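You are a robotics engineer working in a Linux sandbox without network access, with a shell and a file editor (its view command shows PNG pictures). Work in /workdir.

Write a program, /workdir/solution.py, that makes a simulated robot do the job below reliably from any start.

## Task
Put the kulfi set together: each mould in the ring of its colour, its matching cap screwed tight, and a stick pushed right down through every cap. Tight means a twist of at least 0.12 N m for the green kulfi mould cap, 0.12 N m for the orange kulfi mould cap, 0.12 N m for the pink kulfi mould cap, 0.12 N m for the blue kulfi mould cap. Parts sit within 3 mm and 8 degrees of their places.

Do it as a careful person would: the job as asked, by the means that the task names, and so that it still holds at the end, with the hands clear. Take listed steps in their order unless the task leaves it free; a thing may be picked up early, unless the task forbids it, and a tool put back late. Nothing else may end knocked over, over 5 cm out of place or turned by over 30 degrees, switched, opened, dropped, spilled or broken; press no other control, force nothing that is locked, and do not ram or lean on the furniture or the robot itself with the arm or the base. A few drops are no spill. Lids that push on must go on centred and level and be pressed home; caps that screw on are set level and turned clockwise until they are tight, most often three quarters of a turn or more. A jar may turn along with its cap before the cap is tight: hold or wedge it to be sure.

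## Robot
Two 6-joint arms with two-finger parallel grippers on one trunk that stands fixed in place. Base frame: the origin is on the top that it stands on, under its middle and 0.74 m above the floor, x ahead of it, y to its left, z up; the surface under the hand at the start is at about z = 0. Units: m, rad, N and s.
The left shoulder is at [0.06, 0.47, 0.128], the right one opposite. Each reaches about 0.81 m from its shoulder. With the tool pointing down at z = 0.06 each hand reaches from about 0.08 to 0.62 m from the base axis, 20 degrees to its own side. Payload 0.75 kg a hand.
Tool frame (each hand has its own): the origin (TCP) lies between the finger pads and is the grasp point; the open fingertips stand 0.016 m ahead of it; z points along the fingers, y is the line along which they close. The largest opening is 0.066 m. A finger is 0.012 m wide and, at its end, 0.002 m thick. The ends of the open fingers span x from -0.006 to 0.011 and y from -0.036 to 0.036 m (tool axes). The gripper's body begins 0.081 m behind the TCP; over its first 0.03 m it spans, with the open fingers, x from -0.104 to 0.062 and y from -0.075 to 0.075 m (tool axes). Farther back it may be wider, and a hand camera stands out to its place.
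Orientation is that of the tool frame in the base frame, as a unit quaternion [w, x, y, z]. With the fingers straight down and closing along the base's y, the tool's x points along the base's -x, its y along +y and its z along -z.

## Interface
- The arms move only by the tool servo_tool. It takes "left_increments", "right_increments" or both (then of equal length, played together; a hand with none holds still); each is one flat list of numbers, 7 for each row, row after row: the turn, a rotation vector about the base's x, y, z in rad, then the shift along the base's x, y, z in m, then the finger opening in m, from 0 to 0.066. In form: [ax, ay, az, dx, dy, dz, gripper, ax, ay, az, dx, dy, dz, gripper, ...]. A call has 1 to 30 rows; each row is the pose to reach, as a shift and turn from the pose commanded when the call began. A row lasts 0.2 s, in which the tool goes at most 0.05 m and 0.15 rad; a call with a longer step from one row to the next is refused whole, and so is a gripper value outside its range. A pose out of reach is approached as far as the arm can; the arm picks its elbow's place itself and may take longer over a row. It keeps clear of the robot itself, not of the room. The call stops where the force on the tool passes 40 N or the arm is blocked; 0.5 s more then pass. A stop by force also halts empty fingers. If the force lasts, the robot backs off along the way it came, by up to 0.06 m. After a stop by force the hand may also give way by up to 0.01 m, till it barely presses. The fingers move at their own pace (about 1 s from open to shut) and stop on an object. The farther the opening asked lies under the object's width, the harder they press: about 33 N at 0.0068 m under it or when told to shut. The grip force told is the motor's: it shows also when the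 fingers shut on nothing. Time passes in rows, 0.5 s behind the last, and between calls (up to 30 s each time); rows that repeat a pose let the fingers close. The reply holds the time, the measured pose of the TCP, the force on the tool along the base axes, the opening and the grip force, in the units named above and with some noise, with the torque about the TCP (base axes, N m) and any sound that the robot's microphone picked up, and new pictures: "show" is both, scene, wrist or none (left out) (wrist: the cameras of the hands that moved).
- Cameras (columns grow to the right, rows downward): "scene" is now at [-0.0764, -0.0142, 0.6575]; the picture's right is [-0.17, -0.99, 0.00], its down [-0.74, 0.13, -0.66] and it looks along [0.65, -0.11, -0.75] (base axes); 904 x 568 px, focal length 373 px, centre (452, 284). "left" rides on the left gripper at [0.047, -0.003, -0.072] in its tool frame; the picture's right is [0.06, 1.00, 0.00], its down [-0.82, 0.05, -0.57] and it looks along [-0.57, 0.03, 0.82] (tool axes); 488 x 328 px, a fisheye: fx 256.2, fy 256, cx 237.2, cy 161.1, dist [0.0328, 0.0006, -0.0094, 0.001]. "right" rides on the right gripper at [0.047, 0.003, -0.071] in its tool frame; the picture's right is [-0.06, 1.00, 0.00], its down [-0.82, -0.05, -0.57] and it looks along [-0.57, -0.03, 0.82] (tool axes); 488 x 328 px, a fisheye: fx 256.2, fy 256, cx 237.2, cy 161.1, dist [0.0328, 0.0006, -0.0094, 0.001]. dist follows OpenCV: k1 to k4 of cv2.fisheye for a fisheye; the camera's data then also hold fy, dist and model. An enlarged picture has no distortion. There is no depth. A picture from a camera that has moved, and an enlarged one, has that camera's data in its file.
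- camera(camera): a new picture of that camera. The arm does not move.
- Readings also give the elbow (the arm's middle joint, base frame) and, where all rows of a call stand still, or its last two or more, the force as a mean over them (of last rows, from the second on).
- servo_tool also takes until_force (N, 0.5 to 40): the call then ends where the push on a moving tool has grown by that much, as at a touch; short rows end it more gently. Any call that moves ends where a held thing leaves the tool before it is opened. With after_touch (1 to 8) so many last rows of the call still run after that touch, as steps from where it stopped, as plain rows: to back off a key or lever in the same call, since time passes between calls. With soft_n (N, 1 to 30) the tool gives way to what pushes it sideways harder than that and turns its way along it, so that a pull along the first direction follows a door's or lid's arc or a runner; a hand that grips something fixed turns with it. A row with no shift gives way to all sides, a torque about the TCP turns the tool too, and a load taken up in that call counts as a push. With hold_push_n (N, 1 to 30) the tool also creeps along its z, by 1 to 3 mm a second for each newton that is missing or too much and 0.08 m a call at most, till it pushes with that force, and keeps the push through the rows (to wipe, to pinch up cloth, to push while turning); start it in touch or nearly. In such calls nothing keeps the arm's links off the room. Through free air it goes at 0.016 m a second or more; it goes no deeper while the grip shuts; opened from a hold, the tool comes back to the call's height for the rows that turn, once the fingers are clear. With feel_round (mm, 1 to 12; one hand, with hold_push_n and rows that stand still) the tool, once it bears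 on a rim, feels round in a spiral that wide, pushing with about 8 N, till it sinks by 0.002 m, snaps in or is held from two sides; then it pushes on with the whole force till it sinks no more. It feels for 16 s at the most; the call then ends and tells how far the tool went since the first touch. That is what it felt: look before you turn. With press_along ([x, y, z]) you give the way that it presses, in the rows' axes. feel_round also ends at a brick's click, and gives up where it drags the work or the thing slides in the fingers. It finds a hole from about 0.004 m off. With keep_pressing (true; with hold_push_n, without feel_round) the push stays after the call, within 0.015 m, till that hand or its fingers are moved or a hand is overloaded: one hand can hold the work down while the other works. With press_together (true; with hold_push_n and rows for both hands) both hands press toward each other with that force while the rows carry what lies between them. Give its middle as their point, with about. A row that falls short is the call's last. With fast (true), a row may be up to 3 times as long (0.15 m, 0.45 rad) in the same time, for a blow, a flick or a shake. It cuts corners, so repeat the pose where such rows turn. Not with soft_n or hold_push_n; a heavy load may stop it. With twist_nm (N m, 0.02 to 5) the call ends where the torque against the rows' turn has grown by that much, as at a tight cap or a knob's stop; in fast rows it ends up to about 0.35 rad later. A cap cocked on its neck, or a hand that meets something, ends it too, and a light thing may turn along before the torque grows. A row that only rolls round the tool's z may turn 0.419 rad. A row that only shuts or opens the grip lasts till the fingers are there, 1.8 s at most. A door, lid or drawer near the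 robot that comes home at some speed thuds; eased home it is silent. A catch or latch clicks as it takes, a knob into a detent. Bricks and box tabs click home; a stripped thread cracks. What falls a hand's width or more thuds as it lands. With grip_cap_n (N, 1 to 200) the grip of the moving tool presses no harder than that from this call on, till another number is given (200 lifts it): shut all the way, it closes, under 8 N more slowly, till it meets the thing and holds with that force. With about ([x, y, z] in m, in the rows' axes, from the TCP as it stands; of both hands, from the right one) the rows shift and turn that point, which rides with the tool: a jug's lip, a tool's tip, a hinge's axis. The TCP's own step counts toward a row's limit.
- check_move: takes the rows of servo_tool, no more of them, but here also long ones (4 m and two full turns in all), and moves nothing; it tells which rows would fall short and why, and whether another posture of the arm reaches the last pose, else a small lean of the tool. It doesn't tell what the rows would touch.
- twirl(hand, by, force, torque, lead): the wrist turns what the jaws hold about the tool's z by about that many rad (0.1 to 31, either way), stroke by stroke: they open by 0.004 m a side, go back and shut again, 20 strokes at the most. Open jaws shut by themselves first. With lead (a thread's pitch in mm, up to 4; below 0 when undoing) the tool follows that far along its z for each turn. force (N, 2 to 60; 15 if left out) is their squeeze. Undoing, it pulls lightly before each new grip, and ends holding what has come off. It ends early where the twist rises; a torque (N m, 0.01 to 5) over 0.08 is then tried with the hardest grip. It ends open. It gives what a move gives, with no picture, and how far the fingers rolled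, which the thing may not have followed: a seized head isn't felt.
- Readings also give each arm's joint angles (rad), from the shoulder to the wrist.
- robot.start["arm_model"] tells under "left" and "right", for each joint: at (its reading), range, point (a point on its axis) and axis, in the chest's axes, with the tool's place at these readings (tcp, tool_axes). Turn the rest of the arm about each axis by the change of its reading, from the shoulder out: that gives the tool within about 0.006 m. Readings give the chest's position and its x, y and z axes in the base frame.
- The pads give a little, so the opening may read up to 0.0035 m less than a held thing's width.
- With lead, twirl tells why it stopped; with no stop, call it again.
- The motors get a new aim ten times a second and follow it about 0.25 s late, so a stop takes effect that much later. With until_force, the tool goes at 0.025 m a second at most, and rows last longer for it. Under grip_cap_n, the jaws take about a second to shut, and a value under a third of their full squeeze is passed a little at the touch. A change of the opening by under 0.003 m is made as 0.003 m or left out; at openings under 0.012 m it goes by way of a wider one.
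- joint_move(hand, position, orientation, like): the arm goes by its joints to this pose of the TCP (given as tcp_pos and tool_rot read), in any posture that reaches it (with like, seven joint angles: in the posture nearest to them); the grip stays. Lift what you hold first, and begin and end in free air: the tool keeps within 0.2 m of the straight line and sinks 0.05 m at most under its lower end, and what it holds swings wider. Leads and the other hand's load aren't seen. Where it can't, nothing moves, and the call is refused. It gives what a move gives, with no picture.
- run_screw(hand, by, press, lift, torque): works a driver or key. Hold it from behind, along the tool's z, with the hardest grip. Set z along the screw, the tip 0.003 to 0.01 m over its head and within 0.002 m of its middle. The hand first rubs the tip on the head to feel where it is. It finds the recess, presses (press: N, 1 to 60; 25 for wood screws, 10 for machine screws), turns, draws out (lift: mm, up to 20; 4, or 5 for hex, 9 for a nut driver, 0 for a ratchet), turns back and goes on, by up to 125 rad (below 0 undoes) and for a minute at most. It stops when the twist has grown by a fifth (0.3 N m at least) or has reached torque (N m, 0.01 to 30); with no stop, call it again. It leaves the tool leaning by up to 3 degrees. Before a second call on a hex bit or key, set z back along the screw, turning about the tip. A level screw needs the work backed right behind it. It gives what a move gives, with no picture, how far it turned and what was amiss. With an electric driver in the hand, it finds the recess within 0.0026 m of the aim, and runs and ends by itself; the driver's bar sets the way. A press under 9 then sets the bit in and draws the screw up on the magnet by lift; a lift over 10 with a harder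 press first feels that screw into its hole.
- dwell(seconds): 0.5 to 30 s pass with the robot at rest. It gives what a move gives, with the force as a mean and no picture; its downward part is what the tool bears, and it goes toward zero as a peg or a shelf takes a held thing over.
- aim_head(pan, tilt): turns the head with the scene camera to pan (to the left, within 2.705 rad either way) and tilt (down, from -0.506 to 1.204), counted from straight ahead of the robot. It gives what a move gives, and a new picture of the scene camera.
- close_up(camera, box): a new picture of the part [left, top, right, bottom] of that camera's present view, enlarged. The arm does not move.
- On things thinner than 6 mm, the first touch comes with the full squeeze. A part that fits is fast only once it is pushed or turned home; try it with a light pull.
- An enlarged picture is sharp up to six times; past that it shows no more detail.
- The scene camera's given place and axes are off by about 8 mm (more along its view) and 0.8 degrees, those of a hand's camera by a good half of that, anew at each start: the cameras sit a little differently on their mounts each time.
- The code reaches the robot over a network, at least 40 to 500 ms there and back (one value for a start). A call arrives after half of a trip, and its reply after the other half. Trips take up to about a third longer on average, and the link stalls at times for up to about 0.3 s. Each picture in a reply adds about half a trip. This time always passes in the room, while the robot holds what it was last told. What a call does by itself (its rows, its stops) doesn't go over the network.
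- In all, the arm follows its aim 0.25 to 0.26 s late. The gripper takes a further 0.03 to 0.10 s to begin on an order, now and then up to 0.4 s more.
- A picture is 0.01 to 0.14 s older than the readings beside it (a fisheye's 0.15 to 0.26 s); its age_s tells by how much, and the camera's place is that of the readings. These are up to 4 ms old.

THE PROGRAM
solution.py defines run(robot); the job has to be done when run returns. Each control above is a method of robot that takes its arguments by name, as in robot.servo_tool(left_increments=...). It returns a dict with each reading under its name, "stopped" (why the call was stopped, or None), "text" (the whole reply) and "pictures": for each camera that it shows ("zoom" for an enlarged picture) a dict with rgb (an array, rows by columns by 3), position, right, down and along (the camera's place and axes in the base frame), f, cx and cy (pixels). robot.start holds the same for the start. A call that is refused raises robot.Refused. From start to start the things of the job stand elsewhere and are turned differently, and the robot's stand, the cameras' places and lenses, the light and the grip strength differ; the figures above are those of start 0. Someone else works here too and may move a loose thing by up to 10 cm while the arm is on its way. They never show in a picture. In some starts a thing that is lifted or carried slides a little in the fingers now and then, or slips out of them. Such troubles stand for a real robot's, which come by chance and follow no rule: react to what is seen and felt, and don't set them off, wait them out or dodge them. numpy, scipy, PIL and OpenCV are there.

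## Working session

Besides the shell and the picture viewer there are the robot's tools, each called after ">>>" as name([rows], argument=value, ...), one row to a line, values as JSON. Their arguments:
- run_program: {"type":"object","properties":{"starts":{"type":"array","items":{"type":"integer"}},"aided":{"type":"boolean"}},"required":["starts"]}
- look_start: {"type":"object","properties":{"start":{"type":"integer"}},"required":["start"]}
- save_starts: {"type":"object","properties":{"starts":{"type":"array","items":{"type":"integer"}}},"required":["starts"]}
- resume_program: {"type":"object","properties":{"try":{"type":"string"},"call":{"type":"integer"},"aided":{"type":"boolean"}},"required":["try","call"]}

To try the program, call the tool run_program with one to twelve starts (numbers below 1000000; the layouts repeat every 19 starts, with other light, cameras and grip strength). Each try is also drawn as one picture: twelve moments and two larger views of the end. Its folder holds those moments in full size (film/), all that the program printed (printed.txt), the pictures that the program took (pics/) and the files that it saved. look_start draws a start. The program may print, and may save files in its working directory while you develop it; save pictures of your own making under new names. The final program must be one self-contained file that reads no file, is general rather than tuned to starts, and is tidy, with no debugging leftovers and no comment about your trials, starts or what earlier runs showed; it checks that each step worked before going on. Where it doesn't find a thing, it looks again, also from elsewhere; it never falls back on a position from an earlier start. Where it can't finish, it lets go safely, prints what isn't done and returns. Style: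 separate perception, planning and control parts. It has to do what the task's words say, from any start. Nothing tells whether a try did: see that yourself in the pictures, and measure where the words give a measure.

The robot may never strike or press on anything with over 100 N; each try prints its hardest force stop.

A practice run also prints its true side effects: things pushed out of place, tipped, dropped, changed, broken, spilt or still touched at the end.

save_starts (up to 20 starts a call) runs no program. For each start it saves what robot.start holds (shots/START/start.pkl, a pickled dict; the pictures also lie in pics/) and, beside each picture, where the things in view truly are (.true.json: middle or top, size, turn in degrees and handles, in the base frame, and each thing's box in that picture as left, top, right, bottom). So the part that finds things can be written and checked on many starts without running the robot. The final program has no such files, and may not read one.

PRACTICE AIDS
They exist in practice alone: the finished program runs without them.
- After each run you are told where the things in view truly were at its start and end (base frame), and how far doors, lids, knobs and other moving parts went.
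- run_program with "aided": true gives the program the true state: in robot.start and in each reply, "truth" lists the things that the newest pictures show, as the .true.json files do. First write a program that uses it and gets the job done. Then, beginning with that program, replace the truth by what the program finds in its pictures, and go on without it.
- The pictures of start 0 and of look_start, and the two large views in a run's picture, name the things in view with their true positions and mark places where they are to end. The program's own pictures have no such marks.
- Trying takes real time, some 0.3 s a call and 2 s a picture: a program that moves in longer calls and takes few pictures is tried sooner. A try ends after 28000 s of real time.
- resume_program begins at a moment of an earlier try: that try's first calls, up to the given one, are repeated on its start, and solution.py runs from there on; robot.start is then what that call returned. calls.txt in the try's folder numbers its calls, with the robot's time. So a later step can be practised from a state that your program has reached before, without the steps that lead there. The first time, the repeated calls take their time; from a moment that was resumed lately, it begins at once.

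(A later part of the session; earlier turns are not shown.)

```bash
cd /workdir && cat src/10_geometry.py src/20_view.py
```

```text
import copy
import itertools
import math
from collections import Counter, namedtuple

import cv2
import numpy as np
from scipy.ndimage import map_coordinates
from scipy.optimize import least_squares
from scipy.spatial.transform import Rotation

# ======================================================================================
# Geometry and the measures of the set (metres, radians, newtons)
# ======================================================================================

X, Y, UP = np.eye(3)
LEVEL = X + Y
KINDS, COLOURS = ("mould", "cap", "stick"), ("green", "orange", "pink", "blue")
HUES = {"green": 112, "orange": 25, "pink": 333, "blue": 218, "wood": 36}


def turn(vector):
    return Rotation.from_rotvec(vector).as_matrix()


def turn_vector(matrix):
    return Rotation.from_matrix(matrix).as_rotvec()


def unit(v):
    return v / (np.linalg.norm(v, axis=-1, keepdims=True) + 1e-12)


def length(v):
    return float(np.linalg.norm(v))


def angle(a, b):
    return math.acos(np.clip(unit(a) @ unit(b), -1, 1))


def heading(v):
    return math.atan2(v[1], v[0])


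def swing(a, b):
    """The shortest turn that takes direction a to direction b."""
    normal = np.cross(unit(a), unit(b))
    if length(normal) < 1e-6:
        normal = np.cross(a, Y if abs(unit(a)[1]) < 0.9 else X)
    return turn(unit(normal) * angle(a, b))


class Pose:
    """A place p and an orientation R."""

    def __init__(self, p=(0, 0, 0), R=np.eye(3)):
        self.p, self.R = np.array(p, float), np.array(R, float)

    def __matmul__(self, other):
        if isinstance(other, Pose):
            return Pose(self.p + self.R @ other.p, self.R @ other.R)
        return np.asarray(other) @ self.R.T + self.p

    def __add__(self, shift):
        return Pose(self.p + shift, self.R)

    @property
    def axis(self):
        return self.R[:, 2]

    def inverse(self):
        return Pose(-self.R.T @ self.p, self.R.T)

    def nudged(self, step):
        """Shifted by step[:3] and turned about its own origin by step[3:]."""
        return Pose(self.p + step[:3], turn(step[3:]) @ self.R)

    def step_to(self, other):
        return np.r_[other.p - self.p, turn_vector(other.R @ self.R.T)]


def yawed(yaw, pitch=0.0, roll=0.0):
    """A turn about z, then about the new y, then about the new z."""
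    (a, b), (c, d), (e, f) = ((math.cos(t), math.sin(t)) for t in (yaw, pitch, roll))
    return np.array([[a * c * e - b * f, -a * c * f - b * e, a * d],
                     [b * c * e + a * f, a * e - b * c * f, b * d],
                     [-d * e, d * f, c]])


def along(point, axis):
    """The pose at a point whose z lies along the axis and whose y is level."""
    return Pose(point, yawed(heading(axis), angle(axis, UP)))


# A solid of revolution is a list of cone pieces (radius, height, radius, height) along its z.
# Each part's origin is at its lower end, and its z points up, as it sits in the finished set.
MOULD = [(0.0098, 0, 0.0189, 0.058), (0.0235, 0.058, 0.0235, 0.0608), (0.0213, 0.0608, 0.0213, 0.0917),
         (0.0219, 0.0917, 0.0219, 0.102)]
CAP = [(0.0257, 0, 0.0257, 0.0135), (0.0257, 0.0135, 0.025, 0.0142), (0.0071, 0.0142, 0.0071, 0.0205)]
STICK_LENGTH = 0.145
STICK = [(0.003, 0, 0.003, STICK_LENGTH)]
SOLIDS = {"mould": MOULD, "cap": CAP, "stick": STICK}
BULK = {"mould": 0.059, "cap": 0.008, "stick": 0.0725}
HOME_HEIGHT = {"mould": 0.010, "cap": 0.101, "stick": 0.013}
STICK_DEPTH = 0.1085
CAP_TOP, BOSS_TOP, BOSS_HOLE, MOUTH, MOUTH_HOLE = 0.0142, 0.0205, 0.005, 0.102, 0.0203
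RING, RING_HOLE = [(0.0325, 0, 0.0325, 0)], [(0.0247, 0, 0.0247, 0)]
STAND_TOP, STAND_GYRATION, RING_PITCH, RING_SLACK, STICK_TOP = 0.068, 0.11, 0.08, 0.012, 0.151
BLOCK_SIDES = (0.15, 0.052)
LEAFLET_WIDTH, LEAFLET_HEIGHT, LEAFLET_FOOT = 0.42, 0.265, 0.0965
TABLE = np.array([[-0.1, -0.66], [0.75, 0.62]])


def ring_offset(colour):
    return X * RING_PITCH * (COLOURS.index(colour) - 1.5)


def resting_poses(kind):
    """The ways in which a part can rest on the table, the usual one first."""
    if kind == "cap":
        return [Pose(), Pose(UP * 0.0205, yawed(0, math.pi))]
    height, slope = {"mould": (0.0235, 0.1), "stick": (0.003, 0)}[kind]
    lying = [Pose(UP * height, yawed(yaw, math.pi / 2 - slope)) @ Pose(-UP * BULK[kind])
             for yaw in np.arange(12) * math.pi / 6]
    return lying if kind == "stick" else [Pose(UP * 0.102, yawed(0, math.pi))] + lying


def on_table(points):
    return np.all((points[..., :2] > TABLE[0]) & (points[..., :2] < TABLE[1]), axis=-1)


class Setback(Exception):
    """A step did not go as planned; the message says what was seen or felt."""


class Thing:
    """A mould, a cap or a stick."""

    def __init__(self, kind, colour, pose, solid=None):
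        self.kind, self.colour, self.pose, self.solid = kind, colour, pose, solid or SOLIDS[kind]
        self.tight = False

    def __str__(self):
        return self.kind if self.kind == "stick" else f"{self.colour} {self.kind}"

    @property
    def middle(self):
        return self.pose @ (UP * BULK[self.kind])

    @property
    def lying(self):
        return abs(self.pose.axis[2]) < 0.6

    def at(self, pose):
        return Thing(self.kind, self.colour, pose, self.solid)

    def serves(self, kind, colour):
        """Whether this is such a part for the ring of that colour; any stick will do."""
        return self.kind == kind and self.colour in (colour, "wood")

# ======================================================================================
# Perception: cameras, outlines and model fits
# ======================================================================================


def squared_up(axes):
    u, _, vt = np.linalg.svd(np.array(axes).T)
    return u @ vt


def stated_pose(picture):
    return Pose(picture["position"], squared_up([picture["right"], picture["down"], picture["along"]]))


class View:
    """A white-balanced picture together with the model of the camera that took it."""

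    def __init__(self, picture, pose, cast=1.0):
        self.pose = pose
        self.rgb = cv2.GaussianBlur((picture["rgb"] / 255.0 / cast).astype(np.float32), (0, 0), 0.7)
        self.hsv = cv2.cvtColor(self.rgb, cv2.COLOR_RGB2HSV)
        self.size = np.array(self.rgb.shape[1::-1])
        self.focal = np.array([picture["f"], picture.get("fy", picture["f"])])
        self.centre = np.array([picture["cx"], picture["cy"]]) - 0.5
        self.fisheye = np.array(picture["dist"]) if picture.get("model") == "fisheye" else None
        self._edges = {}

    def _bend(self, t):
        return t * (1 + sum(k * t ** (2 * i + 2) for i, k in enumerate(self.fisheye)))

    def project(self, points):
        c = self.pose.inverse() @ points
        if self.fisheye is None:
            flat = c[..., :2] / np.maximum(c[..., 2:], 1e-3)
        else:
            off_axis = np.arctan2(np.linalg.norm(c[..., :2], axis=-1, keepdims=True), c[..., 2:])
            flat = unit(c[..., :2]) * self._bend(np.minimum(off_axis, 1.5))
        return flat * self.focal + self.centre

    def rays(self, pixels):
        flat = (np.asarray(pixels, float) - self.centre) / self.focal
        if self.fisheye is None:
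            rays = np.concatenate([flat, np.ones_like(flat[..., :1])], -1)
        else:
            t = radius = np.linalg.norm(flat, axis=-1, keepdims=True)
            for _ in range(6):
                t = t - (self._bend(t) - radius)
            rays = np.concatenate([unit(flat) * np.sin(t), np.cos(t)], -1)
        return unit(rays) @ self.pose.R.T

    def on_level(self, pixels, z):
        """Where the rays through these pixels meet the level z (far away if they don't)."""
        rays = self.rays(pixels)
        return self.pose.p + rays * (z - self.pose.p[2]) / np.minimum(rays[..., 2:], -1e-3)

    def shows(self, points, margin=0):
        pixels = self.project(points)
        return np.all((pixels >= margin) & (pixels <= self.size - 1 - margin), axis=-1)

    def box_around(self, points):
        """The part of the picture to enlarge so as to see these points."""
        pixels = np.clip(self.project(points), 0, self.size)
        shape = self.size if self.fisheye is None else np.full(2, self.size[1])
        size = shape * np.clip(((np.ptp(pixels, axis=0) + 12) / shape).max(), 0.2, 1)
        corner = np.clip((pixels.min(0) + pixels.max(0) - size) / 2, 0, self.size - size)
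        return [int(v) for v in (*corner, *(corner + size))]

    def mask(self, colour):
        hue, saturation, value = np.moveaxis(self.hsv, -1, 0)
        off = np.abs((hue - HUES[colour] + 180) % 360 - 180)
        spread, least, most = {"green": (35, 0.25, 1), "orange": (16, 0.56, 1), "pink": (20, 0.27, 1),
                               "blue": (20, 0.33, 1), "wood": (9, 0.24, 0.6)}[colour]
        chosen = (off < spread) & (saturation > least) & (saturation <= most) & (saturation * value > 0.07)
        return cv2.morphologyEx(chosen.astype(np.uint8), cv2.MORPH_OPEN, np.ones((2, 2), np.uint8))

    def edges(self, colour):
        """Rays through the borders of a colour's patches, and the outward normals there."""
        if colour not in self._edges:
            self._edges[colour] = self._find_edges(colour)
        return self._edges[colour]

    def _find_edges(self, colour):
        pixels, normals = [np.zeros((0, 2))], [np.zeros((0, 2))]
        for contour in cv2.findContours(self.mask(colour), cv2.RETR_LIST, cv2.CHAIN_APPROX_NONE)[0]:
            line = contour[:, 0].astype(float)
            if len(line) >= 16:
                tangent = unit(np.roll(line, -3, 0) - np.roll(line, 3, 0))
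                pixels.append(line)
                normals.append(tangent[:, ::-1] * [-1, 1])
        pixels, normals = np.concatenate(pixels), np.concatenate(normals)
        inside = np.all((pixels > 3) & (pixels < self.size - 4), axis=1)
        pixels, normals = pixels[inside][:30000], normals[inside][:30000]
        if len(pixels):
            pixels = self._sharpen(colour, pixels, normals)
        rays = self.rays(pixels)
        return rays, unit(self.rays(pixels + normals) - rays)

    def _sharpen(self, colour, pixels, normals):
        """Move edge pixels to where the colour's strength falls fastest."""
        pure = cv2.cvtColor(np.float32([[[HUES[colour], 1, 1]]]), cv2.COLOR_HSV2RGB)[0, 0]
        strength = self.rgb @ (pure - pure.mean())
        steps = np.arange(-3, 4.5, 0.5)
        probes = (pixels[:, None] + normals[:, None] * steps[:, None]).astype(np.float32)
        profile = cv2.remap(strength, probes[..., 0], probes[..., 1], cv2.INTER_LINEAR)
        fall = np.maximum(-np.diff(profile, axis=1), 0)
        weight = np.maximum(fall - 0.5 * fall.max(1, keepdims=True), 0) + 1e-9
        return pixels + normals * (weight @ (steps[1:] - 0.25) / weight.sum(1))[:, None]

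    def silhouette(self, solid, pose):
        picture = np.zeros(self.size[::-1], np.uint8)
        for piece in solid:
            pixels = np.clip(self.project(pose @ rim_points([piece])), -2000, 3000)
            cv2.fillConvexPoly(picture, cv2.convexHull(np.int32(pixels * 8)), 1, shift=3)
        return picture


def rim_points(solid, count=24):
    a = np.linspace(0, 2 * math.pi, count, endpoint=False)
    circle = np.stack([np.cos(a), np.sin(a), 0 * a], -1)
    return np.concatenate([circle * r + UP * h for r, h in np.reshape(solid, (-1, 2))])


def outline_gap(eye, rays, solid, pose):
    """How far rays pass outside a solid's outline, with the outline's normal and point there."""
    axis, index = pose.axis, np.arange(len(rays))
    cos = rays @ axis
    upward = unit(axis - cos[:, None] * rays + 1e-9)
    sideways = np.cross(rays, upward)
    sideways *= np.where(sideways @ (eye - pose.p) < 0, -1, 1)[:, None]
    u, v, sin, cos = (a[:, None] for a in (sideways @ (eye - pose.p), upward @ (eye - pose.p), upward @ axis, cos))
    gaps, normals, points = [], [], []
    for r0, h0, r1, h1 in solid:
        bearing = np.zeros(len(rays))
        for span in math.pi / 2 / 6.0 ** np.arange(4):
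            tried = bearing[:, None] + span * np.linspace(-1, 1, 13)
            nu, nv = np.cos(tried), np.sin(tried)
            width = np.hypot(nu, cos * nv)
            gap = u * nu + v * nv - np.maximum(h0 * sin * nv + r0 * width, h1 * sin * nv + r1 * width)
            bearing = tried[index, gap.argmax(1)]
        normal = sideways * np.cos(bearing)[:, None] + upward * np.sin(bearing)[:, None]
        radial, tangent = unit(normal - np.outer(normal @ axis, axis)), np.cross(rays, normal)
        first, edge = pose.p + h0 * axis + r0 * radial, (h1 - h0) * axis + (r1 - r0) * radial
        share = ((eye - first) * tangent).sum(1) / ((edge * tangent).sum(1) + 1e-12)
        gaps.append(gap.max(1))
        normals.append(normal)
        points.append(first + np.clip(share, 0, 1)[:, None] * edge)
    nearest = np.argmin(gaps, 0)
    return tuple(np.array(a)[nearest, index] for a in (gaps, normals, points))


class Part:
    """A solid of one colour within a rigid model; a hole has the colour outside it."""

    def __init__(self, colour, solid, place=Pose(), hole=False):
        self.colour, self.solid, self.place, self.sign = colour, solid, place, -1 if hole else 1

    def misfit(self, view, rays, outward, pose):
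        gap, normal, point = outline_gap(view.pose.p, rays, self.solid, pose @ self.place)
        facing = self.sign * (normal * outward).sum(1) > 0.6
        return np.where(facing, gap, 1.0), normal, point


class Fit:
    """Fits a rigid model of coloured parts to the colour edges in a view.

    `loose` gives the spread of the guess in shift and turn along `axes`; `gate` how far from
    the guessed outline an edge may lie. `support` is the matched length of outline.
    """

    def __init__(self, view, parts, guess, loose, gate, axes=np.eye(3)):
        self.pose, self.support, self.information = guess, 0.0, np.zeros((6, 6))
        sets = [edges for part in parts for edges in self._nearby(view, part, gate)]
        if not sets:
            return
        fine = max(0.0003, min(pixel for *_, pixel, _ in sets))
        both = np.kron(np.eye(2), axes)
        prior = both / np.square(loose) @ both.T
        for scale in np.r_[np.geomspace(max(gate, fine), fine, 9), fine, fine, fine]:
            information, pull, self.support = np.zeros((6, 6)), np.zeros(6), 0.0
            for part, rays, outward, pixel, stride in sets:
                gap, normal, point = part.misfit(view, rays, outward, self.pose)
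                width = 2 * max(scale, pixel)
                weight = np.maximum(1 - (gap / width) ** 2, 0) ** 2
                self.support += (np.abs(gap) < width / 2).sum() * pixel * stride
                slope = np.c_[normal, np.cross(point - self.pose.p, normal)]
                weighted = slope.T * weight * min(1.0, pixel * stride / 0.002) / (width / 4) ** 2
                information += weighted @ slope
                pull += weighted @ gap
            step = np.linalg.solve(information + prior, pull + prior @ self.pose.step_to(guess))
            self.pose, self.information = self.pose.nudged(step), information

    def _nearby(self, view, part, gate):
        rays, outward = view.edges(part.colour)
        rims = self.pose @ part.place @ rim_points(part.solid, 4)
        middle = rims.mean(0)
        miss = np.linalg.norm(np.cross(rays, middle - view.pose.p), axis=1)
        near = np.flatnonzero(miss < np.linalg.norm(rims - middle, axis=1).max() + 2 * gate)
        stride = 1 + len(near) // 400
        near = near[::stride]
        if len(near) > 5:
            yield part, rays[near], outward[near], length(middle - view.pose.p) / view.focal[0], stride


def spread(shift, height, tilt, spin=1e-3):
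    return np.array([shift, shift, height, tilt, tilt, spin])


def stand_parts(origin=0.0):
    places = {colour: Pose(ring_offset(colour) - origin) for colour in COLOURS}
    return [Part(c, solid, places[c], solid is RING_HOLE) for c in COLOURS for solid in (RING, RING_HOLE)]


def colour_cast(picture):
    """The tint that a camera gives to the grey of the table and the white of the stand."""
    pixels = picture["rgb"][::3, ::3].reshape(-1, 3) + 1.0
    level = pixels.mean(1)
    pixels = pixels[(level > 0.6 * np.median(level)) & (pixels.max(1) < 245)]
    return np.median(pixels / pixels.mean(1, keepdims=True), 0)
```

```bash
cd /workdir && cat src/30_find.py src/35_calibrate.py
```

```text
# ======================================================================================
# Perception: finding the things
# ======================================================================================


def sample(view, image, points, order=0):
    """The picture's values at these points of the room (nan outside it)."""
    return map_coordinates(image, np.moveaxis(view.project(points), -1, 0)[::-1], float, order, cval=np.nan)


def level_grid(xs, ys):
    return np.stack(np.meshgrid(xs, ys, [0.0]), -1).reshape(-1, 1, 3)


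def patches(view, mask, level, least, most):
    """The connected patches over the table whose area (m^2, at that level) is in range."""
    count, labels, stats, middles = cv2.connectedComponentsWithStats(mask)
    for i in range(1, count):
        point = view.on_level(middles[i], level)
        area = stats[i, cv2.CC_STAT_AREA] * (length(point - view.pose.p) / view.focal[0]) ** 2
        if least < area < most and on_table(point):
            yield middles[i], labels == i


def find_stand(view):
    """The middle of the stand's top, with x along its rings, or None."""
    masks = {c: view.mask(c) for c in COLOURS}
    spots = [(c, view.on_level(middle, STAND_TOP)) for c in COLOURS
             for middle, _ in patches(view, masks[c], STAND_TOP, 4e-4, 8e-3)]
    paint, margin = rim_points([(0.0286, 0, 0.0286, 0)], 12), rim_points([(0.039, 0, 0.039, 0)], 12)
    ranked = []
    for (c0, p0), (c1, p1) in itertools.combinations(spots, 2):
        pitch = ring_offset(c1)[0] - ring_offset(c0)[0]
        if c0 != c1 and abs(length(p1 - p0) - pitch) < 0.02:
            R = yawed(heading(p1 - p0))
            guess = Pose((p0 + p1 - R @ (ring_offset(c0) + ring_offset(c1))) / 2, R)
            score = sum(np.nansum(sample(view, masks[c], guess @ (paint + ring_offset(c))))
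                        - np.nansum(sample(view, masks[c], guess @ (margin + ring_offset(c)))) for c in COLOURS)
            ranked.append((score, guess))
    ranked.sort(key=lambda entry: -entry[0])
    fits = [Fit(view, stand_parts(), guess, spread(0.02, 0.004, 0.01, 0.1), 0.015) for _, guess in ranked[:3]]
    best = max(fits, key=lambda fit: fit.support, default=None)
    if not best or best.support < 0.3:
        return None
    return Pose(view.on_level(view.project(best.pose.p), STAND_TOP), yawed(heading(best.pose.R[:, 0])))


def hidden(view, colour):
    """Where the robot or a thing of another colour is in the way."""
    dark = view.hsv[..., 2] < 0.45 * np.median(view.hsv[::8, ::8, 2])
    return (dark | (view.hsv[..., 1] > 0.3)) & (view.mask(colour) == 0)


def likeness(view, thing, patch):
    """How well a thing's silhouette matches a patch; what other things hide counts for little."""
    silhouette = view.silhouette(thing.solid, thing.pose) > 0
    missing = silhouette & ~patch
    excused = 0.6 * np.count_nonzero(missing & hidden(view, thing.colour))
    return np.count_nonzero(patch & silhouette) / (np.count_nonzero(patch | silhouette) - excused)


def refit(view, thing, loose, gate, pivot=None, axes=None):
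    """The thing as it is seen near where it is expected, and the length of outline matched.

    Unless other axes are given, those of `loose` are level, with x along the line of sight.
    """
    pivot = Pose(UP * (BULK[thing.kind] if pivot is None else pivot))
    axes = yawed(heading(thing.middle - view.pose.p)) if axes is None else axes
    fit = Fit(view, [Part(thing.colour, thing.solid, pivot.inverse())], thing.pose @ pivot, loose, gate, axes)
    return thing.at(fit.pose @ pivot.inverse()), fit.support


def filling(view, thing):
    """The share of a thing's silhouette that has its colour, where nothing else is in the way."""
    silhouette = view.silhouette(thing.solid, thing.pose) > 0
    shown = np.count_nonzero(silhouette & (view.mask(thing.colour) > 0))
    return shown / max(np.count_nonzero(silhouette & ~hidden(view, thing.colour)), 1)


def second_guesses(view, thing, loose, gate, pivot, axes):
    """Fits that allow for much more: a mould may have swung any way, the others only somewhat."""
    yield refit(view, thing, 3 * loose, 2 * gate, pivot, axes)
    if thing.kind == "mould":
        middle = Pose(UP * BULK["mould"])
        for tilt, way in itertools.product((0.7, 1.4), np.arange(6) * math.pi / 3):
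            swung = thing.pose @ middle @ Pose(R=yawed(way + tilt, tilt, -way - tilt)) @ middle.inverse()
            yield refit(view, thing.at(swung), spread(0.03, 0.03, 0.5, 0.5), 0.03)


def confirm(view, thing, loose, gate, pivot=None, axes=None):
    """The pose in which a thing is seen near where it is expected, or None if it isn't there."""
    seen, support = refit(view, thing, loose, gate, pivot, axes)
    fits = [(1.3 * support, seen)] if support > 0.025 and filling(view, seen) > 0.65 else []
    if not fits or support < 0.11:
        fits += [(support, seen) for seen, support in second_guesses(view, thing, loose, gate, pivot, axes)
                 if support > 0.04 and filling(view, seen) > 0.85]
    return max(fits, key=lambda fit: fit[0])[1].pose if fits else None


def confirm_ring(view, stand, colour):
    """How far from its expected place a ring of the stand is seen, or None if it isn't there."""
    guess = stand @ Pose(ring_offset(colour))
    fit = Fit(view, stand_parts(ring_offset(colour)), guess, spread(0.01, 0.002, 1e-4, 0.01), 0.008)
    paint = fit.pose @ rim_points([(0.0286, 0, 0.0286, 0)], 24)
    shown, covered = (np.nansum(sample(view, image, paint)) for image in (view.mask(colour), hidden(view, colour) * 1))
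    return fit.pose.p - guess.p if fit.support > 0.045 and shown > 0.8 * (view.shows(paint).sum() - covered) else None


def find_opening(view, guess, radius, within=0.009):
    """The middle of a level, round opening near a guess (a lit rim round a hollow), or None."""
    steps = np.arange(-within, within, 0.0002)
    middles, circle = guess + level_grid(steps, steps), rim_points([(1, 0, 1, 0)])[:24]
    brightness, scores = view.rgb.mean(2), []
    for size in radius + np.array([-0.0004, 0, 0.0004]):
        rim, hollow = (sample(view, brightness, middles + circle * (size + way * 0.0007), 1) for way in (1, -1))
        scores.append(np.nansum(np.tanh(2 * (rim - hollow) / (rim + hollow + 0.02)), axis=1) / len(circle))
    scores = np.max(scores, 0)
    return middles[scores.argmax(), 0] if scores.max() > 0.22 else None


def find_stick_ends(view, stick):
    """The pose of a held stick from where its two ends are seen, or None.

    The hand's camera looks almost along the stick, so its sides alone say little about its tip.
    """
    eye, radius, span = view.pose.p, STICK[0][0], STICK_LENGTH
    first = unit(stick.pose.p - eye)
    second = unit(stick.pose.axis - (stick.pose.axis @ first) * first)
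    reach = angle(first, stick.pose @ (UP * span) - eye)
    angles = np.arange(-0.12, reach + 0.25, 0.0005)
    rays = np.outer(np.cos(angles), first) + np.outer(np.sin(angles), second)
    colours = np.stack([sample(view, view.rgb[..., k], eye + rays, 1) for k in range(3)], -1) + 0.004
    tints = colours / colours.sum(1, keepdims=True)
    off = np.linalg.norm(tints - np.nanmedian(tints[(angles > 0.15 * reach) & (angles < 0.6 * reach)], 0), axis=1)
    evidence = np.cumsum(np.nan_to_num(np.maximum(0.095 - off, -0.05), nan=-0.05))
    last = np.argmax(evidence - np.minimum.accumulate(evidence))
    ends = []
    for index, inward, guess in ((evidence[:last + 1].argmin(), 1, 0), (last, -1, span)):
        sight = stick.pose @ (UP * guess) - eye
        bearing = angles[index] + inward * radius * abs(unit(sight) @ stick.pose.axis) / length(sight)
        ends.append(first * math.cos(bearing) + second * math.sin(bearing))
    across = np.cross(np.cross(first, second), stick.pose.axis)
    top = ends[1] * ((stick.pose.p - eye) @ across) / (ends[1] @ across)
    aside = length(np.cross(top, ends[0]))
    tip = ends[0] * (top @ ends[0] + math.sqrt(max(span ** 2 - aside ** 2, 0)))
    pose = Pose(eye + tip, swing(stick.pose.axis, top - tip) @ stick.pose.R)
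    return pose if length(pose.p - stick.pose.p) < 0.025 else None


def resting_spread(thing):
    """How a thing that rests on the table may differ from a guess."""
    if thing.lying:
        return spread(0.015, 0.001, 0.04, 0.3)
    if thing.kind == "stick":
        return np.array([0.006, 0.006, 0.001, 0.03, 0.004, 0.001])  # only a sideways lean shows
    return spread(0.015, 0.001, 0.004)


def short_of_top(view, thing):
    """The guess to fit from: a fit draws a standing stick's outline out to its top, but not back to it."""
    if thing.kind != "stick" or thing.lying:
        return thing
    return thing.at(thing.pose + unit((view.pose.p - thing.middle) * LEVEL) * 0.007)


def unexplained(view, colour, known):
    """The mask of a colour, less the silhouettes of the known things."""
    mask = view.mask(colour)
    for thing in known:
        if thing.colour == colour:
            mask = mask & (1 - cv2.dilate(view.silhouette(thing.solid, thing.pose), np.ones((5, 5), np.uint8)))
    return mask


def find_loose(view, colour, known):
    """The mould and the cap of a colour, if they rest on the table."""
    found = {}
    for middle, patch in patches(view, unexplained(view, colour, known), 0.02, 6e-4, 8e-3):
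        readings = []
        for kind in ("mould", "cap"):
            rests = [Thing(kind, colour, pose) for pose in resting_poses(kind)]
            usual, *others = [r.at(r.pose + (view.on_level(middle, r.middle[2]) - r.middle)) for r in rests]
            for guess in [usual] + sorted(others, key=lambda other: -likeness(view, other, patch))[:2]:
                thing = refit(view, guess, resting_spread(guess), 0.012)[0]
                readings.append((likeness(view, thing, patch) - 0.04 * (guess is not usual), thing))
        score, thing = max(readings, key=lambda entry: entry[0])
        if score > max(0.62, found.get(thing.kind, (0,))[0]):
            found[thing.kind] = score, thing
    return [thing for _, thing in found.values()]


def long_axis(points):
    """The pose of the smallest rectangle round points on the table, x along it, and its sides."""
    corners = cv2.boxPoints(cv2.minAreaRect(np.float32(points[:, :2])))
    short, long = sorted(np.diff(corners[:3], axis=0), key=length)
    return Pose([*corners.mean(0), 0], yawed(heading(long))), length(long), length(short)


def find_block(view):
    """The middle of the footprint of the brown block that holds the sticks, or None."""
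    hue, saturation, _ = np.moveaxis(view.hsv, -1, 0)
    brown = ((np.abs(hue - 22) < 9) & (saturation > 0.33) & (saturation < 0.66)).astype(np.uint8)
    brown = cv2.morphologyEx(brown, cv2.MORPH_OPEN, np.ones((3, 3), np.uint8))
    brown = cv2.morphologyEx(brown, cv2.MORPH_CLOSE, np.ones((7, 7), np.uint8))
    for middle, patch in patches(view, brown, 0.02, 0.003, 0.02):
        filled = cv2.fillConvexPoly(0 * brown, cv2.convexHull(cv2.findNonZero(patch.astype(np.uint8))), 1)
        steps = np.arange(-0.11, 0.11, 0.002)
        feet = view.on_level(middle, 0.02) * LEVEL + level_grid(steps, steps)
        feet = feet[np.all(sample(view, filled, feet + np.outer([0.002, 0.034], UP)) == 1, axis=1), 0]
        if len(feet) > 500 and not (patch[[0, -1]].any() or patch[:, [0, -1]].any()):
            place, *sides = long_axis(feet)
            if np.allclose(sides, BLOCK_SIDES, rtol=0.2):
                return place
    return None


def find_standing_sticks(view, block):
    """The sticks that stand in the block."""
    wood = cv2.dilate(view.mask("wood"), np.ones((3, 3), np.uint8))
    feet = block @ level_grid(np.arange(-0.08, 0.08, 0.002), np.arange(-0.024, 0.025, 0.002))

    def share(heights):
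        return np.nan_to_num(sample(view, wood, feet + np.outer(heights, UP))).mean(1)

    score = share(np.linspace(0.04, 0.147, 24)) + 0.5 * share(np.linspace(0.135, 0.149, 6))
    score -= 0.7 * share(np.linspace(0.155, 0.17, 6)) + 0.2 * share(np.linspace(0.015, 0.03, 6))
    sticks = []
    while score.max() > 0.95 and len(sticks) < len(COLOURS):
        foot = feet[score.argmax(), 0]
        guess = short_of_top(view, Thing("stick", "wood", Pose(foot + UP * (STICK_TOP - STICK_LENGTH))))
        sticks.append(refit(view, guess, spread(0.008, 0.0005, 0.02), 0.006, pivot=0)[0])
        sight = unit((foot - view.pose.p) * LEVEL)
        score[np.abs(np.cross(sight, feet[:, 0] - foot)[:, 2]) < 0.012] = 0
    return sticks


def find_lying_sticks(view, known):
    """The sticks that lie on the table."""
    sticks = []
    for _, patch in patches(view, unexplained(view, "wood", known), 0.003, 2.5e-4, 2e-3):
        place, long, short = long_axis(view.on_level(np.argwhere(patch)[:, ::-1], 0.003))
        if 0.6 * STICK_LENGTH < long < 1.15 * STICK_LENGTH and short < 0.014:
            sticks.append(Thing("stick", "wood", place @ resting_poses("stick")[0]))
    return sticks


def find_stick_top(view, hole):
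    """How far above the hole of a cap the wood of a stick reaches."""
    heights, side = np.arange(0.008, STICK_LENGTH, 0.001), unit(np.cross(UP, hole - view.pose.p))
    fan = hole + heights[:, None, None] * (UP + np.outer(np.linspace(-0.09, 0.09, 7), side))
    wood = np.nan_to_num(sample(view, view.mask("wood"), fan)).max(1)
    return heights[np.cumsum(wood - 0.5).argmax()]


def find_stack(view, colour, mould, cap):
    """For each kind of part that a ring holds, its shift from its home as it is seen; None if unclear.

    `mould` and `cap` are the home poses at that ring.
    """
    mouth, hole, home = mould @ (UP * MOUTH), cap @ (UP * BOSS_TOP), np.zeros(3)
    if np.nanmean(sample(view, view.mask(colour), mouth + rim_points([(0.012, 0, 0.016, 0)]))) < 0.6:
        return {}
    stick = find_stick_top(view, hole)
    if stick > 0.025:
        return {"mould": home, "cap": home, "stick": UP * max(stick - 0.003 - (STICK_LENGTH - STICK_DEPTH), 0)}
    seen = find_opening(view, mouth, MOUTH_HOLE)
    if seen is not None:
        return {"mould": seen - mouth}
    seen = find_opening(view, hole, BOSS_HOLE)
    return None if seen is None else {"mould": home, "cap": seen - hole}


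def find_leaflet(view, stand):
    """The middle of the leaflet's footprint, with x pointing away from its reader."""
    light = cv2.blur(view.rgb.min(2), (3, 3))
    corners = stand @ (np.array(list(itertools.product((-0.18, 0.18), (-0.06, 0.06), (-STAND_TOP, 0)))))
    cv2.fillConvexPoly(light, cv2.convexHull(np.int32(view.project(corners))), float("nan"))
    slope = np.array([LEAFLET_FOOT, 0, LEAFLET_HEIGHT])
    foot = np.outer(np.linspace(-0.48, 0.48, 20) * LEAFLET_WIDTH, Y) - X * LEAFLET_FOOT
    side = np.outer(np.linspace(0.03, 0.8, 10), slope) - X * LEAFLET_FOOT
    inner, outer = ([foot + slope * 0.03 * s] + [side + Y * k * (LEAFLET_WIDTH / 2 - 0.008 * s) for k in (-1, 1)]
                    for s in (1, -1))
    grid = level_grid(np.arange(0.3, 0.8, 0.008), np.arange(-0.4, 0.4, 0.008))
    best = (-np.inf, None)
    for yaw in np.radians(np.arange(-30, 31, 3)):
        inside, outside = (sample(view, light, grid + np.concatenate(p) @ yawed(yaw).T) for p in (inner, outer))
        score = np.nansum(np.clip((inside - outside) / (inside + outside + 1e-6), -0.2, 0.2), axis=1)
        if score.max() > best[0]:
            best = score.max(), Pose(grid[score.argmax(), 0], yawed(yaw))
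    return best[1] if best[0] > 2.5 else None


def find_fingertips(views):
    """Pixels of the outer corners of the two open fingertips, from views of one hand's camera.

    The fingers are what stays dark while the background changes.
    """
    value = cv2.resize(np.max([v.hsv[..., 2] for v in views], 0), None, fx=4, fy=4, interpolation=cv2.INTER_CUBIC)
    height, width = value.shape
    corners = []
    for side, left in ((-1, 0), (1, width // 2)):
        half = value[:, left:left + width // 2]
        dark, light = np.percentile(half[height // 6:2 * height // 3], [12, 50])
        _, labels, stats, _ = cv2.connectedComponentsWithStats((half < dark + 0.4 * (light - dark)).astype(np.uint8))
        rows, columns = np.nonzero(labels == 1 + stats[1:, cv2.CC_STAT_AREA].argmax())
        forward = -side * 0.5 * columns - 0.87 * rows
        tip = forward > forward.max() - 2
        corners.append((np.array([columns[tip].mean() + left, rows[tip].mean()]) + 0.5) / 4 - 0.5)
    return np.array(corners)


class Sighting:
    """The stand as one camera saw it; `joints` are the readings of that camera's arm."""

    def __init__(self, camera, view, fit, joints=None):
        self.camera, self.joints, self.stand = camera, joints, view.pose.inverse() @ fit.pose
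        covariance = np.linalg.inv(fit.information + np.eye(6) * 100) + np.diag(np.repeat([0.0003, 0.002], 3) ** 2)
        self.weight = np.linalg.inv(np.linalg.cholesky(covariance))


def calibrate(sightings, stand, scene_camera, hands):
    """Joint offsets and camera mounts that make all sightings agree on one level stand.

    `hands` gives for each arm its kinematics, its camera's stated mount and the rays (in the
    camera's axes) to its fingertips. Returns the stand, the correction of the scene camera
    and, for each arm, its joint offsets and its camera's mount.
    """
    def unpack(x):
        arms = {name: (x[9 + 12 * i:15 + 12 * i], mount.nudged(x[15 + 12 * i:21 + 12 * i]))
                for i, (name, (_, mount, _)) in enumerate(hands.items())}
        return stand.nudged(np.r_[x[:2], 0, 0, 0, x[2]]), Pose().nudged(x[3:9]), arms

    def residuals(x):
        level_stand, scene_mount, arms = unpack(x)
        out = [x / usual]
        for seen in sightings:
            if seen.camera == "scene":
                eye = scene_camera @ scene_mount
            else:
                offsets, mount = arms[seen.camera]
                eye = hands[seen.camera][0].pose(seen.joints + offsets) @ mount
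            out.append(seen.weight @ level_stand.step_to(eye @ seen.stand))
        for name, (_, _, rays) in hands.items():
            out.append(np.cross(arms[name][1].inverse() @ FINGER_CORNERS, rays).ravel() / 0.0003)
        return np.concatenate(out)

    joint_usual = [0.02, 0.008, 0.008, 0.05, 0.025, 0.04]
    usual = np.r_[0.1, 0.1, 0.3, [0.008] * 3, [0.01] * 3, np.tile(joint_usual + [0.005] * 3 + [0.005] * 3, len(hands))]
    rough = least_squares(residuals, 0 * usual, x_scale=usual)
    return unpack(least_squares(residuals, rough.x, x_scale=usual, loss="cauchy", f_scale=3).x)
```

```bash
cd /workdir && cat src/50_plans.py
```

```text
# ======================================================================================
# Planning: where to look, grasp, hand over and put down
# ======================================================================================

# The fingers' opening before the grasp and on the part, their squeeze, how far off the hand first
# looks at the part, how far above its home it has to be to pass into it, and the room left to others.
Handling = namedtuple("Handling", "opening width force standoff entry margin", defaults=[0.006])
HANDLING = {"mould": Handling(OPEN, 0.043, 18, 0.095, 0.07), "cap": Handling(OPEN, 0.051, 18, 0.07, 0.02),
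            "stick": Handling(0.026, 0.005, 40, 0.055, 0.095)}
# Spots by which a hemmed-in part can be taken: how far along it, how deep in the fingers, how thick.
Spot = namedtuple("Spot", "height depth width")
SPOTS = {"mould": [Spot(0.02, 0.008, 0.026), Spot(0.057, 0.008, 0.044), Spot(0.09, 0.008, 0.043)],
         "cap": [Spot(0.0175, 0.0135, 0.013), Spot(0.008, 0.012, 0.05)],
         "stick": [Spot(height, 0.014, 0.005) for height in (0.012, 0.04, 0.0725, 0.105, 0.133)]}
LIFT, SCREWING_REACH, ROLL_LIMIT = 0.045, 0.558, 2.8
LEANS = np.radians([0, 10, -10, 17, -17, 24, -24, 32, -32, 45, -45])
STICK_TIP_IN_SIGHT = (-0.03, 0.048)
MEETING = np.array([0.24, 0, 0.32])
Reach = namedtuple("Reach", "cost tool")


def plan_calibration(kinematics, world):
    """Joint poses, varied in lean and roll, from which the hand's camera sees the rings."""
    rings = sorted((world.ring(c) for c in COLOURS), key=kinematics.distance)
    target, obstacles, poses = (rings[0] + 2 * rings[1]) / 3, world.obstacles(), []
    for roll, least_lean in ((-2.7, 0), (-1.4, 0.7), (0, 0), (1.4, 0.5), (2.7, 0.3)):
        for lean, distance in itertools.product(np.arange(least_lean, 1.2, 0.1), (0.13, 0.16, 0.19, 0.22)):
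            q = kinematics.solve(kinematics.facing(target, lean, roll) @ Pose([0.01, 0, -distance]))
            if q is not None and obstacles.clearance(arm_balls(kinematics, q, hand_balls(OPEN))) > 0.04:
                poses.append(q)
                break
    return poses


def plan_look(kinematics, point, roll, sight):
    """The least leaning pose of the tool that has a point at `sight` in its axes."""
    for lean in np.radians(np.arange(0, 70, 2)):
        tool = kinematics.facing(point, lean, roll) @ Pose(-np.array(sight))
        if kinematics.solve(tool) is not None:
            return tool
    raise Setback("a place is too far off to look at")


def usual_spot(kind, lean):
    from_top = math.cos(lean) > 0.6
    height, depth = {"mould": ((0.057, 0), (0.087, 0)), "cap": ((0.006, 0.011), (0.0085, 0.011)),
                     "stick": ((0.0725, 0.014), (0.125, 0.008))}[kind][from_top]
    return Spot(height, depth, HANDLING[kind].width)


def handling_at(kind, spot):
    """How to take a part by an unusual spot: with the fingers barely open and close to other things."""
    return HANDLING[kind]._replace(opening=spot.width + 0.013, width=spot.width, margin=0.002) if spot else HANDLING[kind]


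def held(thing, lean, spot=None):
    """The part as it sits in the hand (tool axes); at lean 0 the tool points straight at its top."""
    height, depth, _ = spot or usual_spot(thing.kind, lean)
    pad = Pose([0.001 if thing.kind == "cap" else 0.0025, 0, depth], yawed(0, math.pi + lean))
    return thing.at(pad @ Pose(-UP * height))


def held_height(load):
    """How far along a held part the tool's origin lies."""
    return load.pose.inverse().p[2]


def held_from_top(load):
    return load.pose.axis[2] < -0.6


def backed(tool, distance):
    return tool + -distance * tool.axis


def aligned(tool, load, pose):
    """The tool, turned and shifted as little as it takes to have the held part at a pose."""
    R = swing(tool.R @ load.pose.axis, pose.axis) @ tool.R
    return Pose(pose.p - R @ load.pose.p, R)


def tool_poses(pose, load, count):
    """Poses of the tool, all round the part's axis, that have the held part at this pose."""
    upright = along(pose.p, pose.axis)
    return [upright @ Pose(R=yawed(spin)) @ load.pose.inverse() for spin in np.arange(count) * 2 * math.pi / count]


def strain(q):
    """How awkward a posture is."""
    near_limit = np.maximum(0.15 - np.minimum(q - Kinematics.LOW, Kinematics.HIGH - q), 0)
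    return 0.15 * abs(q[5]) + 0.6 * abs(q[3]) + 6 * near_limit.sum()


def plan_reach(kinematics, obstacles, pose, load, rise, rivals=(), spot=None):
    """The best Reach for having a held part at a pose, or None.

    The hand also has to be able to back off from there, and to rise by so much. `rivals` are
    places of things like it, which its camera had better not see in one line with the part.
    """
    handling, best = handling_at(load.kind, spot), None
    hand = hand_balls(handling.opening)
    for tool in tool_poses(pose, load, 36):
        joints = [kinematics.solve(tool)]
        if joints[0] is None or lowest(placed(tool, hand)) < -0.002 or lowest(placed(tool, HAND_BODY)) < 0.012:
            continue
        joints += [kinematics.solve(backed(tool, handling.standoff)), kinematics.solve(tool + UP * rise)]
        if all(q is not None and abs(q[5] - joints[0][5]) < 1 for q in joints):
            clear = min(obstacles.clearance(arm_balls(kinematics, q, hand)) for q in joints)
            cost = max(strain(q) for q in joints) + 100 * max(0.025 - clear, 0)
            cost += 200 * sum(max(0.018 - abs((rival - tool.p) @ tool.R[:, 1]), 0) for rival in rivals)
            if clear > handling.margin and (best is None or cost < best.cost):
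                best = Reach(cost, tool)
    return best


def plan_fitting(kinematics, world, load, colour):
    """The best Reach for putting a held part into the set at a ring, or None."""
    home, slant = world.home(load.kind, colour), angle(load.pose.axis, -UP)
    if load.kind == "cap":
        is_nearer_arm = kinematics.side * home.p[1] >= 0
        in_reach = kinematics.distance(home.p) < SCREWING_REACH + (0.025 if is_nearer_arm else 0.006)
        possible = in_reach and slant < 0.1 and held_height(load) < CAP_TOP + 0.012
        return Reach(10 * kinematics.distance(home.p), kinematics.facing(home.p)) if possible else None
    if slant > 0.85 or (load.kind == "stick" and not STICK_TIP_IN_SIGHT[0] < load.pose.p[0] < STICK_TIP_IN_SIGHT[1]):
        return None
    there = [thing for (_, ring), thing in world.fitted.items() if ring == colour]
    reach = plan_reach(kinematics, world.obstacles(there), home, load, HANDLING[load.kind].entry + 0.005)
    return reach and Reach(reach.cost + 4 * slant, reach.tool)


def plan_taking(kinematics, world, thing, colour):
    """The cost of the best way for a hand to hold a part so as to fit it, and that hold; or None."""
    options = []
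    for lean in LEANS[np.abs(LEANS) < 0.6]:
        reach = plan_fitting(kinematics, world, held(thing, lean), colour)
        if reach:
            options.append((reach.cost, held(thing, lean)))
    return min(options, key=lambda option: option[0], default=None)


def grasps(kinematics, world, thing, spot=None):
    """The ways for a hand to take a resting part: (Reach, hold), least leaning first."""
    obstacles = world.obstacles([thing])
    rivals = [other.middle for other in world.loose if other is not thing and other.colour == thing.colour == "wood"]
    square = math.pi / 2 * round(angle(thing.pose.axis, UP) / (math.pi / 2))
    for lean in LEANS[np.abs(LEANS) < (0.35 if thing.kind == "stick" else 0.8)]:
        for way in (1, -1) if thing.lying else (1,):
            load = held(thing, way * (square + lean), spot)
            reach = plan_reach(kinematics, obstacles, thing.pose, load, LIFT, rivals, spot)
            if reach and not world.has_failed_twice(reach.tool):
                yield Reach(reach.cost + 3 * abs(lean), reach.tool), load


def plan_regrip(kinematics, world, stick):
    """The best Reach for taking hold of a stick that stands in a cap."""
    reach = min((reach for reach, _ in grasps(kinematics, world, stick)), key=lambda reach: reach.cost, default=None)
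    if not reach:
        raise Setback("a stick that stands too high is out of reach")
    return reach


Pick = namedtuple("Pick", "cost arm tool spot", defaults=[None])


def can_hand_over(load):
    """Whether the top of a held part is free for the other hand; either end of a stick will do."""
    return load.kind == "stick" or not held_from_top(load)


def plan_pick(arms, world, thing, colour):
    """The best Pick from which a part gets to its ring, at once or by a handover; or None."""
    picks = []
    for arm, other in (arms, arms[::-1]):
        taking = plan_taking(other.kinematics, world, thing, colour)
        for reach, load in grasps(arm.kinematics, world, thing):
            fitting = plan_fitting(arm.kinematics, world, load, colour)
            if fitting:
                picks.append(Pick(reach.cost + fitting.cost, arm, reach.tool))
            elif taking and can_hand_over(load):
                picks.append(Pick(reach.cost + taking[0] + 4, arm, reach.tool))
    return min(picks, key=lambda pick: pick.cost, default=None)


def free_places(world, thing):
    """Clear places on the table between the arms, the roomiest and most central first."""
    obstacles, places = world.obstacles([thing]), []
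    for x, y in itertools.product(np.arange(0.06, 0.45, 0.02), np.arange(-0.26, 0.27, 0.02)):
        room = obstacles.clearance(np.array([[x, y, 0.03, 0.026], [x, y, 0.11, 0.05]]))
        if room > 0.015:
            places.append((abs(y) + 0.3 * x - 3 * min(room, 0.06), np.array([x, y, 0])))
    return [place for _, place in sorted(places, key=lambda entry: entry[0])]


def plan_relay(arms, arm, world, thing, loads, colour):
    """A hold, and the pose in which to put the part down, so that it gets on to its ring; or None."""
    obstacles, best = world.obstacles([thing]), (np.inf, None)
    for tried, place in enumerate(free_places(world, thing)[:50]):
        options = ((plan_reach(arm.kinematics, obstacles, rest + place, load, LIFT), load, rest + place) for load in loads
                   for rest in resting_poses(thing.kind)[:4] if abs(rest.axis[2] + load.pose.axis[2]) < 0.65)
        reach, load, rest = next((option for option in options if option[0]), (None,) * 3)
        onward = reach and plan_pick(arms, world.without(thing), thing.at(rest), colour)
        if onward:
            cost = reach.cost + onward.cost + 2 * (load is not loads[0]) + 0.1 * tried
            best = min(best, (cost, (load, rest)), key=lambda entry: entry[0])
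        if best[1] and tried >= 4:
            break
    return best[1]


def plan_relay_pick(arms, world, thing, colour):
    """A Pick from which a part gets to its ring by being put down on the way, or None."""
    for arm in sorted(arms, key=lambda arm: arm.kinematics.distance(thing.middle)):
        ways = sorted(grasps(arm.kinematics, world, thing), key=lambda way: way[0].cost)
        plan = ways and plan_relay(arms, arm, world, thing, [load for _, load in ways], colour)
        if plan:
            return next(Pick(reach.cost, arm, reach.tool) for reach, load in ways if load is plan[0])
    return None


def plan_tight_pick(arms, world, thing, _):
    """A Pick that gets a hemmed-in part out by any spot that the fingers can get at, or None."""
    spots = [spot for spot in SPOTS[thing.kind]
             if thing.lying or (spot.height - BULK[thing.kind]) * thing.pose.axis[2] >= 0]
    picks = [Pick(reach.cost, arm, reach.tool, spot) for arm, spot in itertools.product(arms, spots)
             for reach, _ in grasps(arm.kinematics, world, thing, spot)]
    return min(picks, key=lambda pick: pick.cost, default=None)


def plan_letting_go(kinematics, world, hand):
    """A pose of the tool that has the hand and its load just above a clear place, or None."""
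    obstacles = world.obstacles()
    for place, lean in itertools.product(free_places(world, None), (0.5, 0)):
        tool = kinematics.facing(place, lean)
        tool = tool + UP * (0.015 - lowest(placed(tool, hand)))
        joints = [kinematics.solve(pose) for pose in (tool, tool + UP * LIFT, backed(tool, 0.1))]
        if all(q is not None and obstacles.clearance(arm_balls(kinematics, q, hand)) > 0.01 for q in joints):
            return tool
    return None


def plan_search(kinematics, world):
    """Joint poses from which the hand's camera sees what the head may not: behind the stand first."""
    obstacles = world.obstacles(table=True)
    behind = world.stand.p * LEVEL + X * 0.08 + Y * 0.1 * kinematics.side
    for x, y in (behind[:2] * [1, kinematics.side], (0.55, 0.3), (0.45, 0.5), (0.25, 0.25), (0.1, 0.15)):
        for lean in np.arange(0, 1, 0.1):
            q = kinematics.solve(kinematics.facing(np.array([x, y * kinematics.side, 0]), lean) @ Pose([0.1, 0, -0.27]))
            if q is not None and obstacles.clearance(arm_balls(kinematics, q, hand_balls(OPEN))) > 0.04:
                yield q
                break


def plan_drag(arms, world):
    """A ring and a pull on it that bring all rings within reach for screwing; or None.

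    The stand stays close to where it was found and clear of the other things.
    """
    offsets = np.array([ring_offset(colour) for colour in COLOURS])
    outline = np.array([(x, y, -0.04, 0.012) for x in np.linspace(-0.17, 0.17, 18) for y in (-0.05, 0.05)])

    def excess(stand):
        return max(min(arm.kinematics.distance(ring) for arm in arms) for ring in stand @ offsets) - SCREWING_REACH

    if excess(world.stand) < 0.004:
        return None
    around, best = world.obstacles(world.fitted.values(), stand=False), (20 * excess(world.stand), None)
    empty = [colour for colour in COLOURS if ("mould", colour) not in world.fitted]
    for colour, way in itertools.product(empty, np.radians(np.arange(0, 360, 10))):
        stand, step = world.stand, yawed(way)[:, 0] * 0.004
        for count in range(1, 20):
            lever = stand.R @ ring_offset(colour)
            spin = np.cross(lever, step) / (STAND_GYRATION ** 2 + lever @ lever)
            stand = stand.nudged(np.r_[step - np.cross(spin, lever), spin])
            moved = world.origin.step_to(stand)
            if length(moved[:3]) > 0.04 or abs(moved[5]) > 0.38 or around.clearance(placed(stand, outline)) < 0.002:
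                break
            cost = 20 * max(excess(stand) + 0.004, 0) + length(moved[:3]) + 0.1 * abs(moved[5])
            best = min(best, (cost, (colour, step * count)), key=lambda entry: entry[0])
    return best[1]


def plan_handover(giver, taker, world, given, taken):
    """Poses of the two tools at which one hand can take a part from the other, or None."""
    obstacles, handling, best = world.obstacles(table=True), HANDLING[given.kind], (np.inf, None)

    def postures(kinematics, pose, load, opening):
        for tool in tool_poses(pose, load, 24):
            near, far = kinematics.solve(tool), kinematics.solve(backed(tool, handling.standoff))
            if near is not None and far is not None and np.abs(near - far).max() < 0.8 and min(near[4], far[4]) > 0.35:
                balls = arm_balls(kinematics, near, hand_balls(opening))
                if obstacles.clearance(balls) > 0.03:
                    yield strain(near), tool, balls

    for tilt in np.radians([0, 20, -20, 45, -45]):
        axis = Y * taker.side * math.cos(tilt) + UP * math.sin(tilt)
        pose = along(MEETING - axis * BULK[given.kind], axis)
        for gives, takes in itertools.product(postures(giver, pose, given, handling.opening),
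                                              list(postures(taker, pose, taken, handling.opening))):
            apart = separation(gives[2], takes[2])
            cost = gives[0] + takes[0] + 200 * max(0.035 - apart, 0)
            if apart > 0.008 and cost < best[0]:
                best = cost, (gives[1], takes[1])
    return best[1]
```

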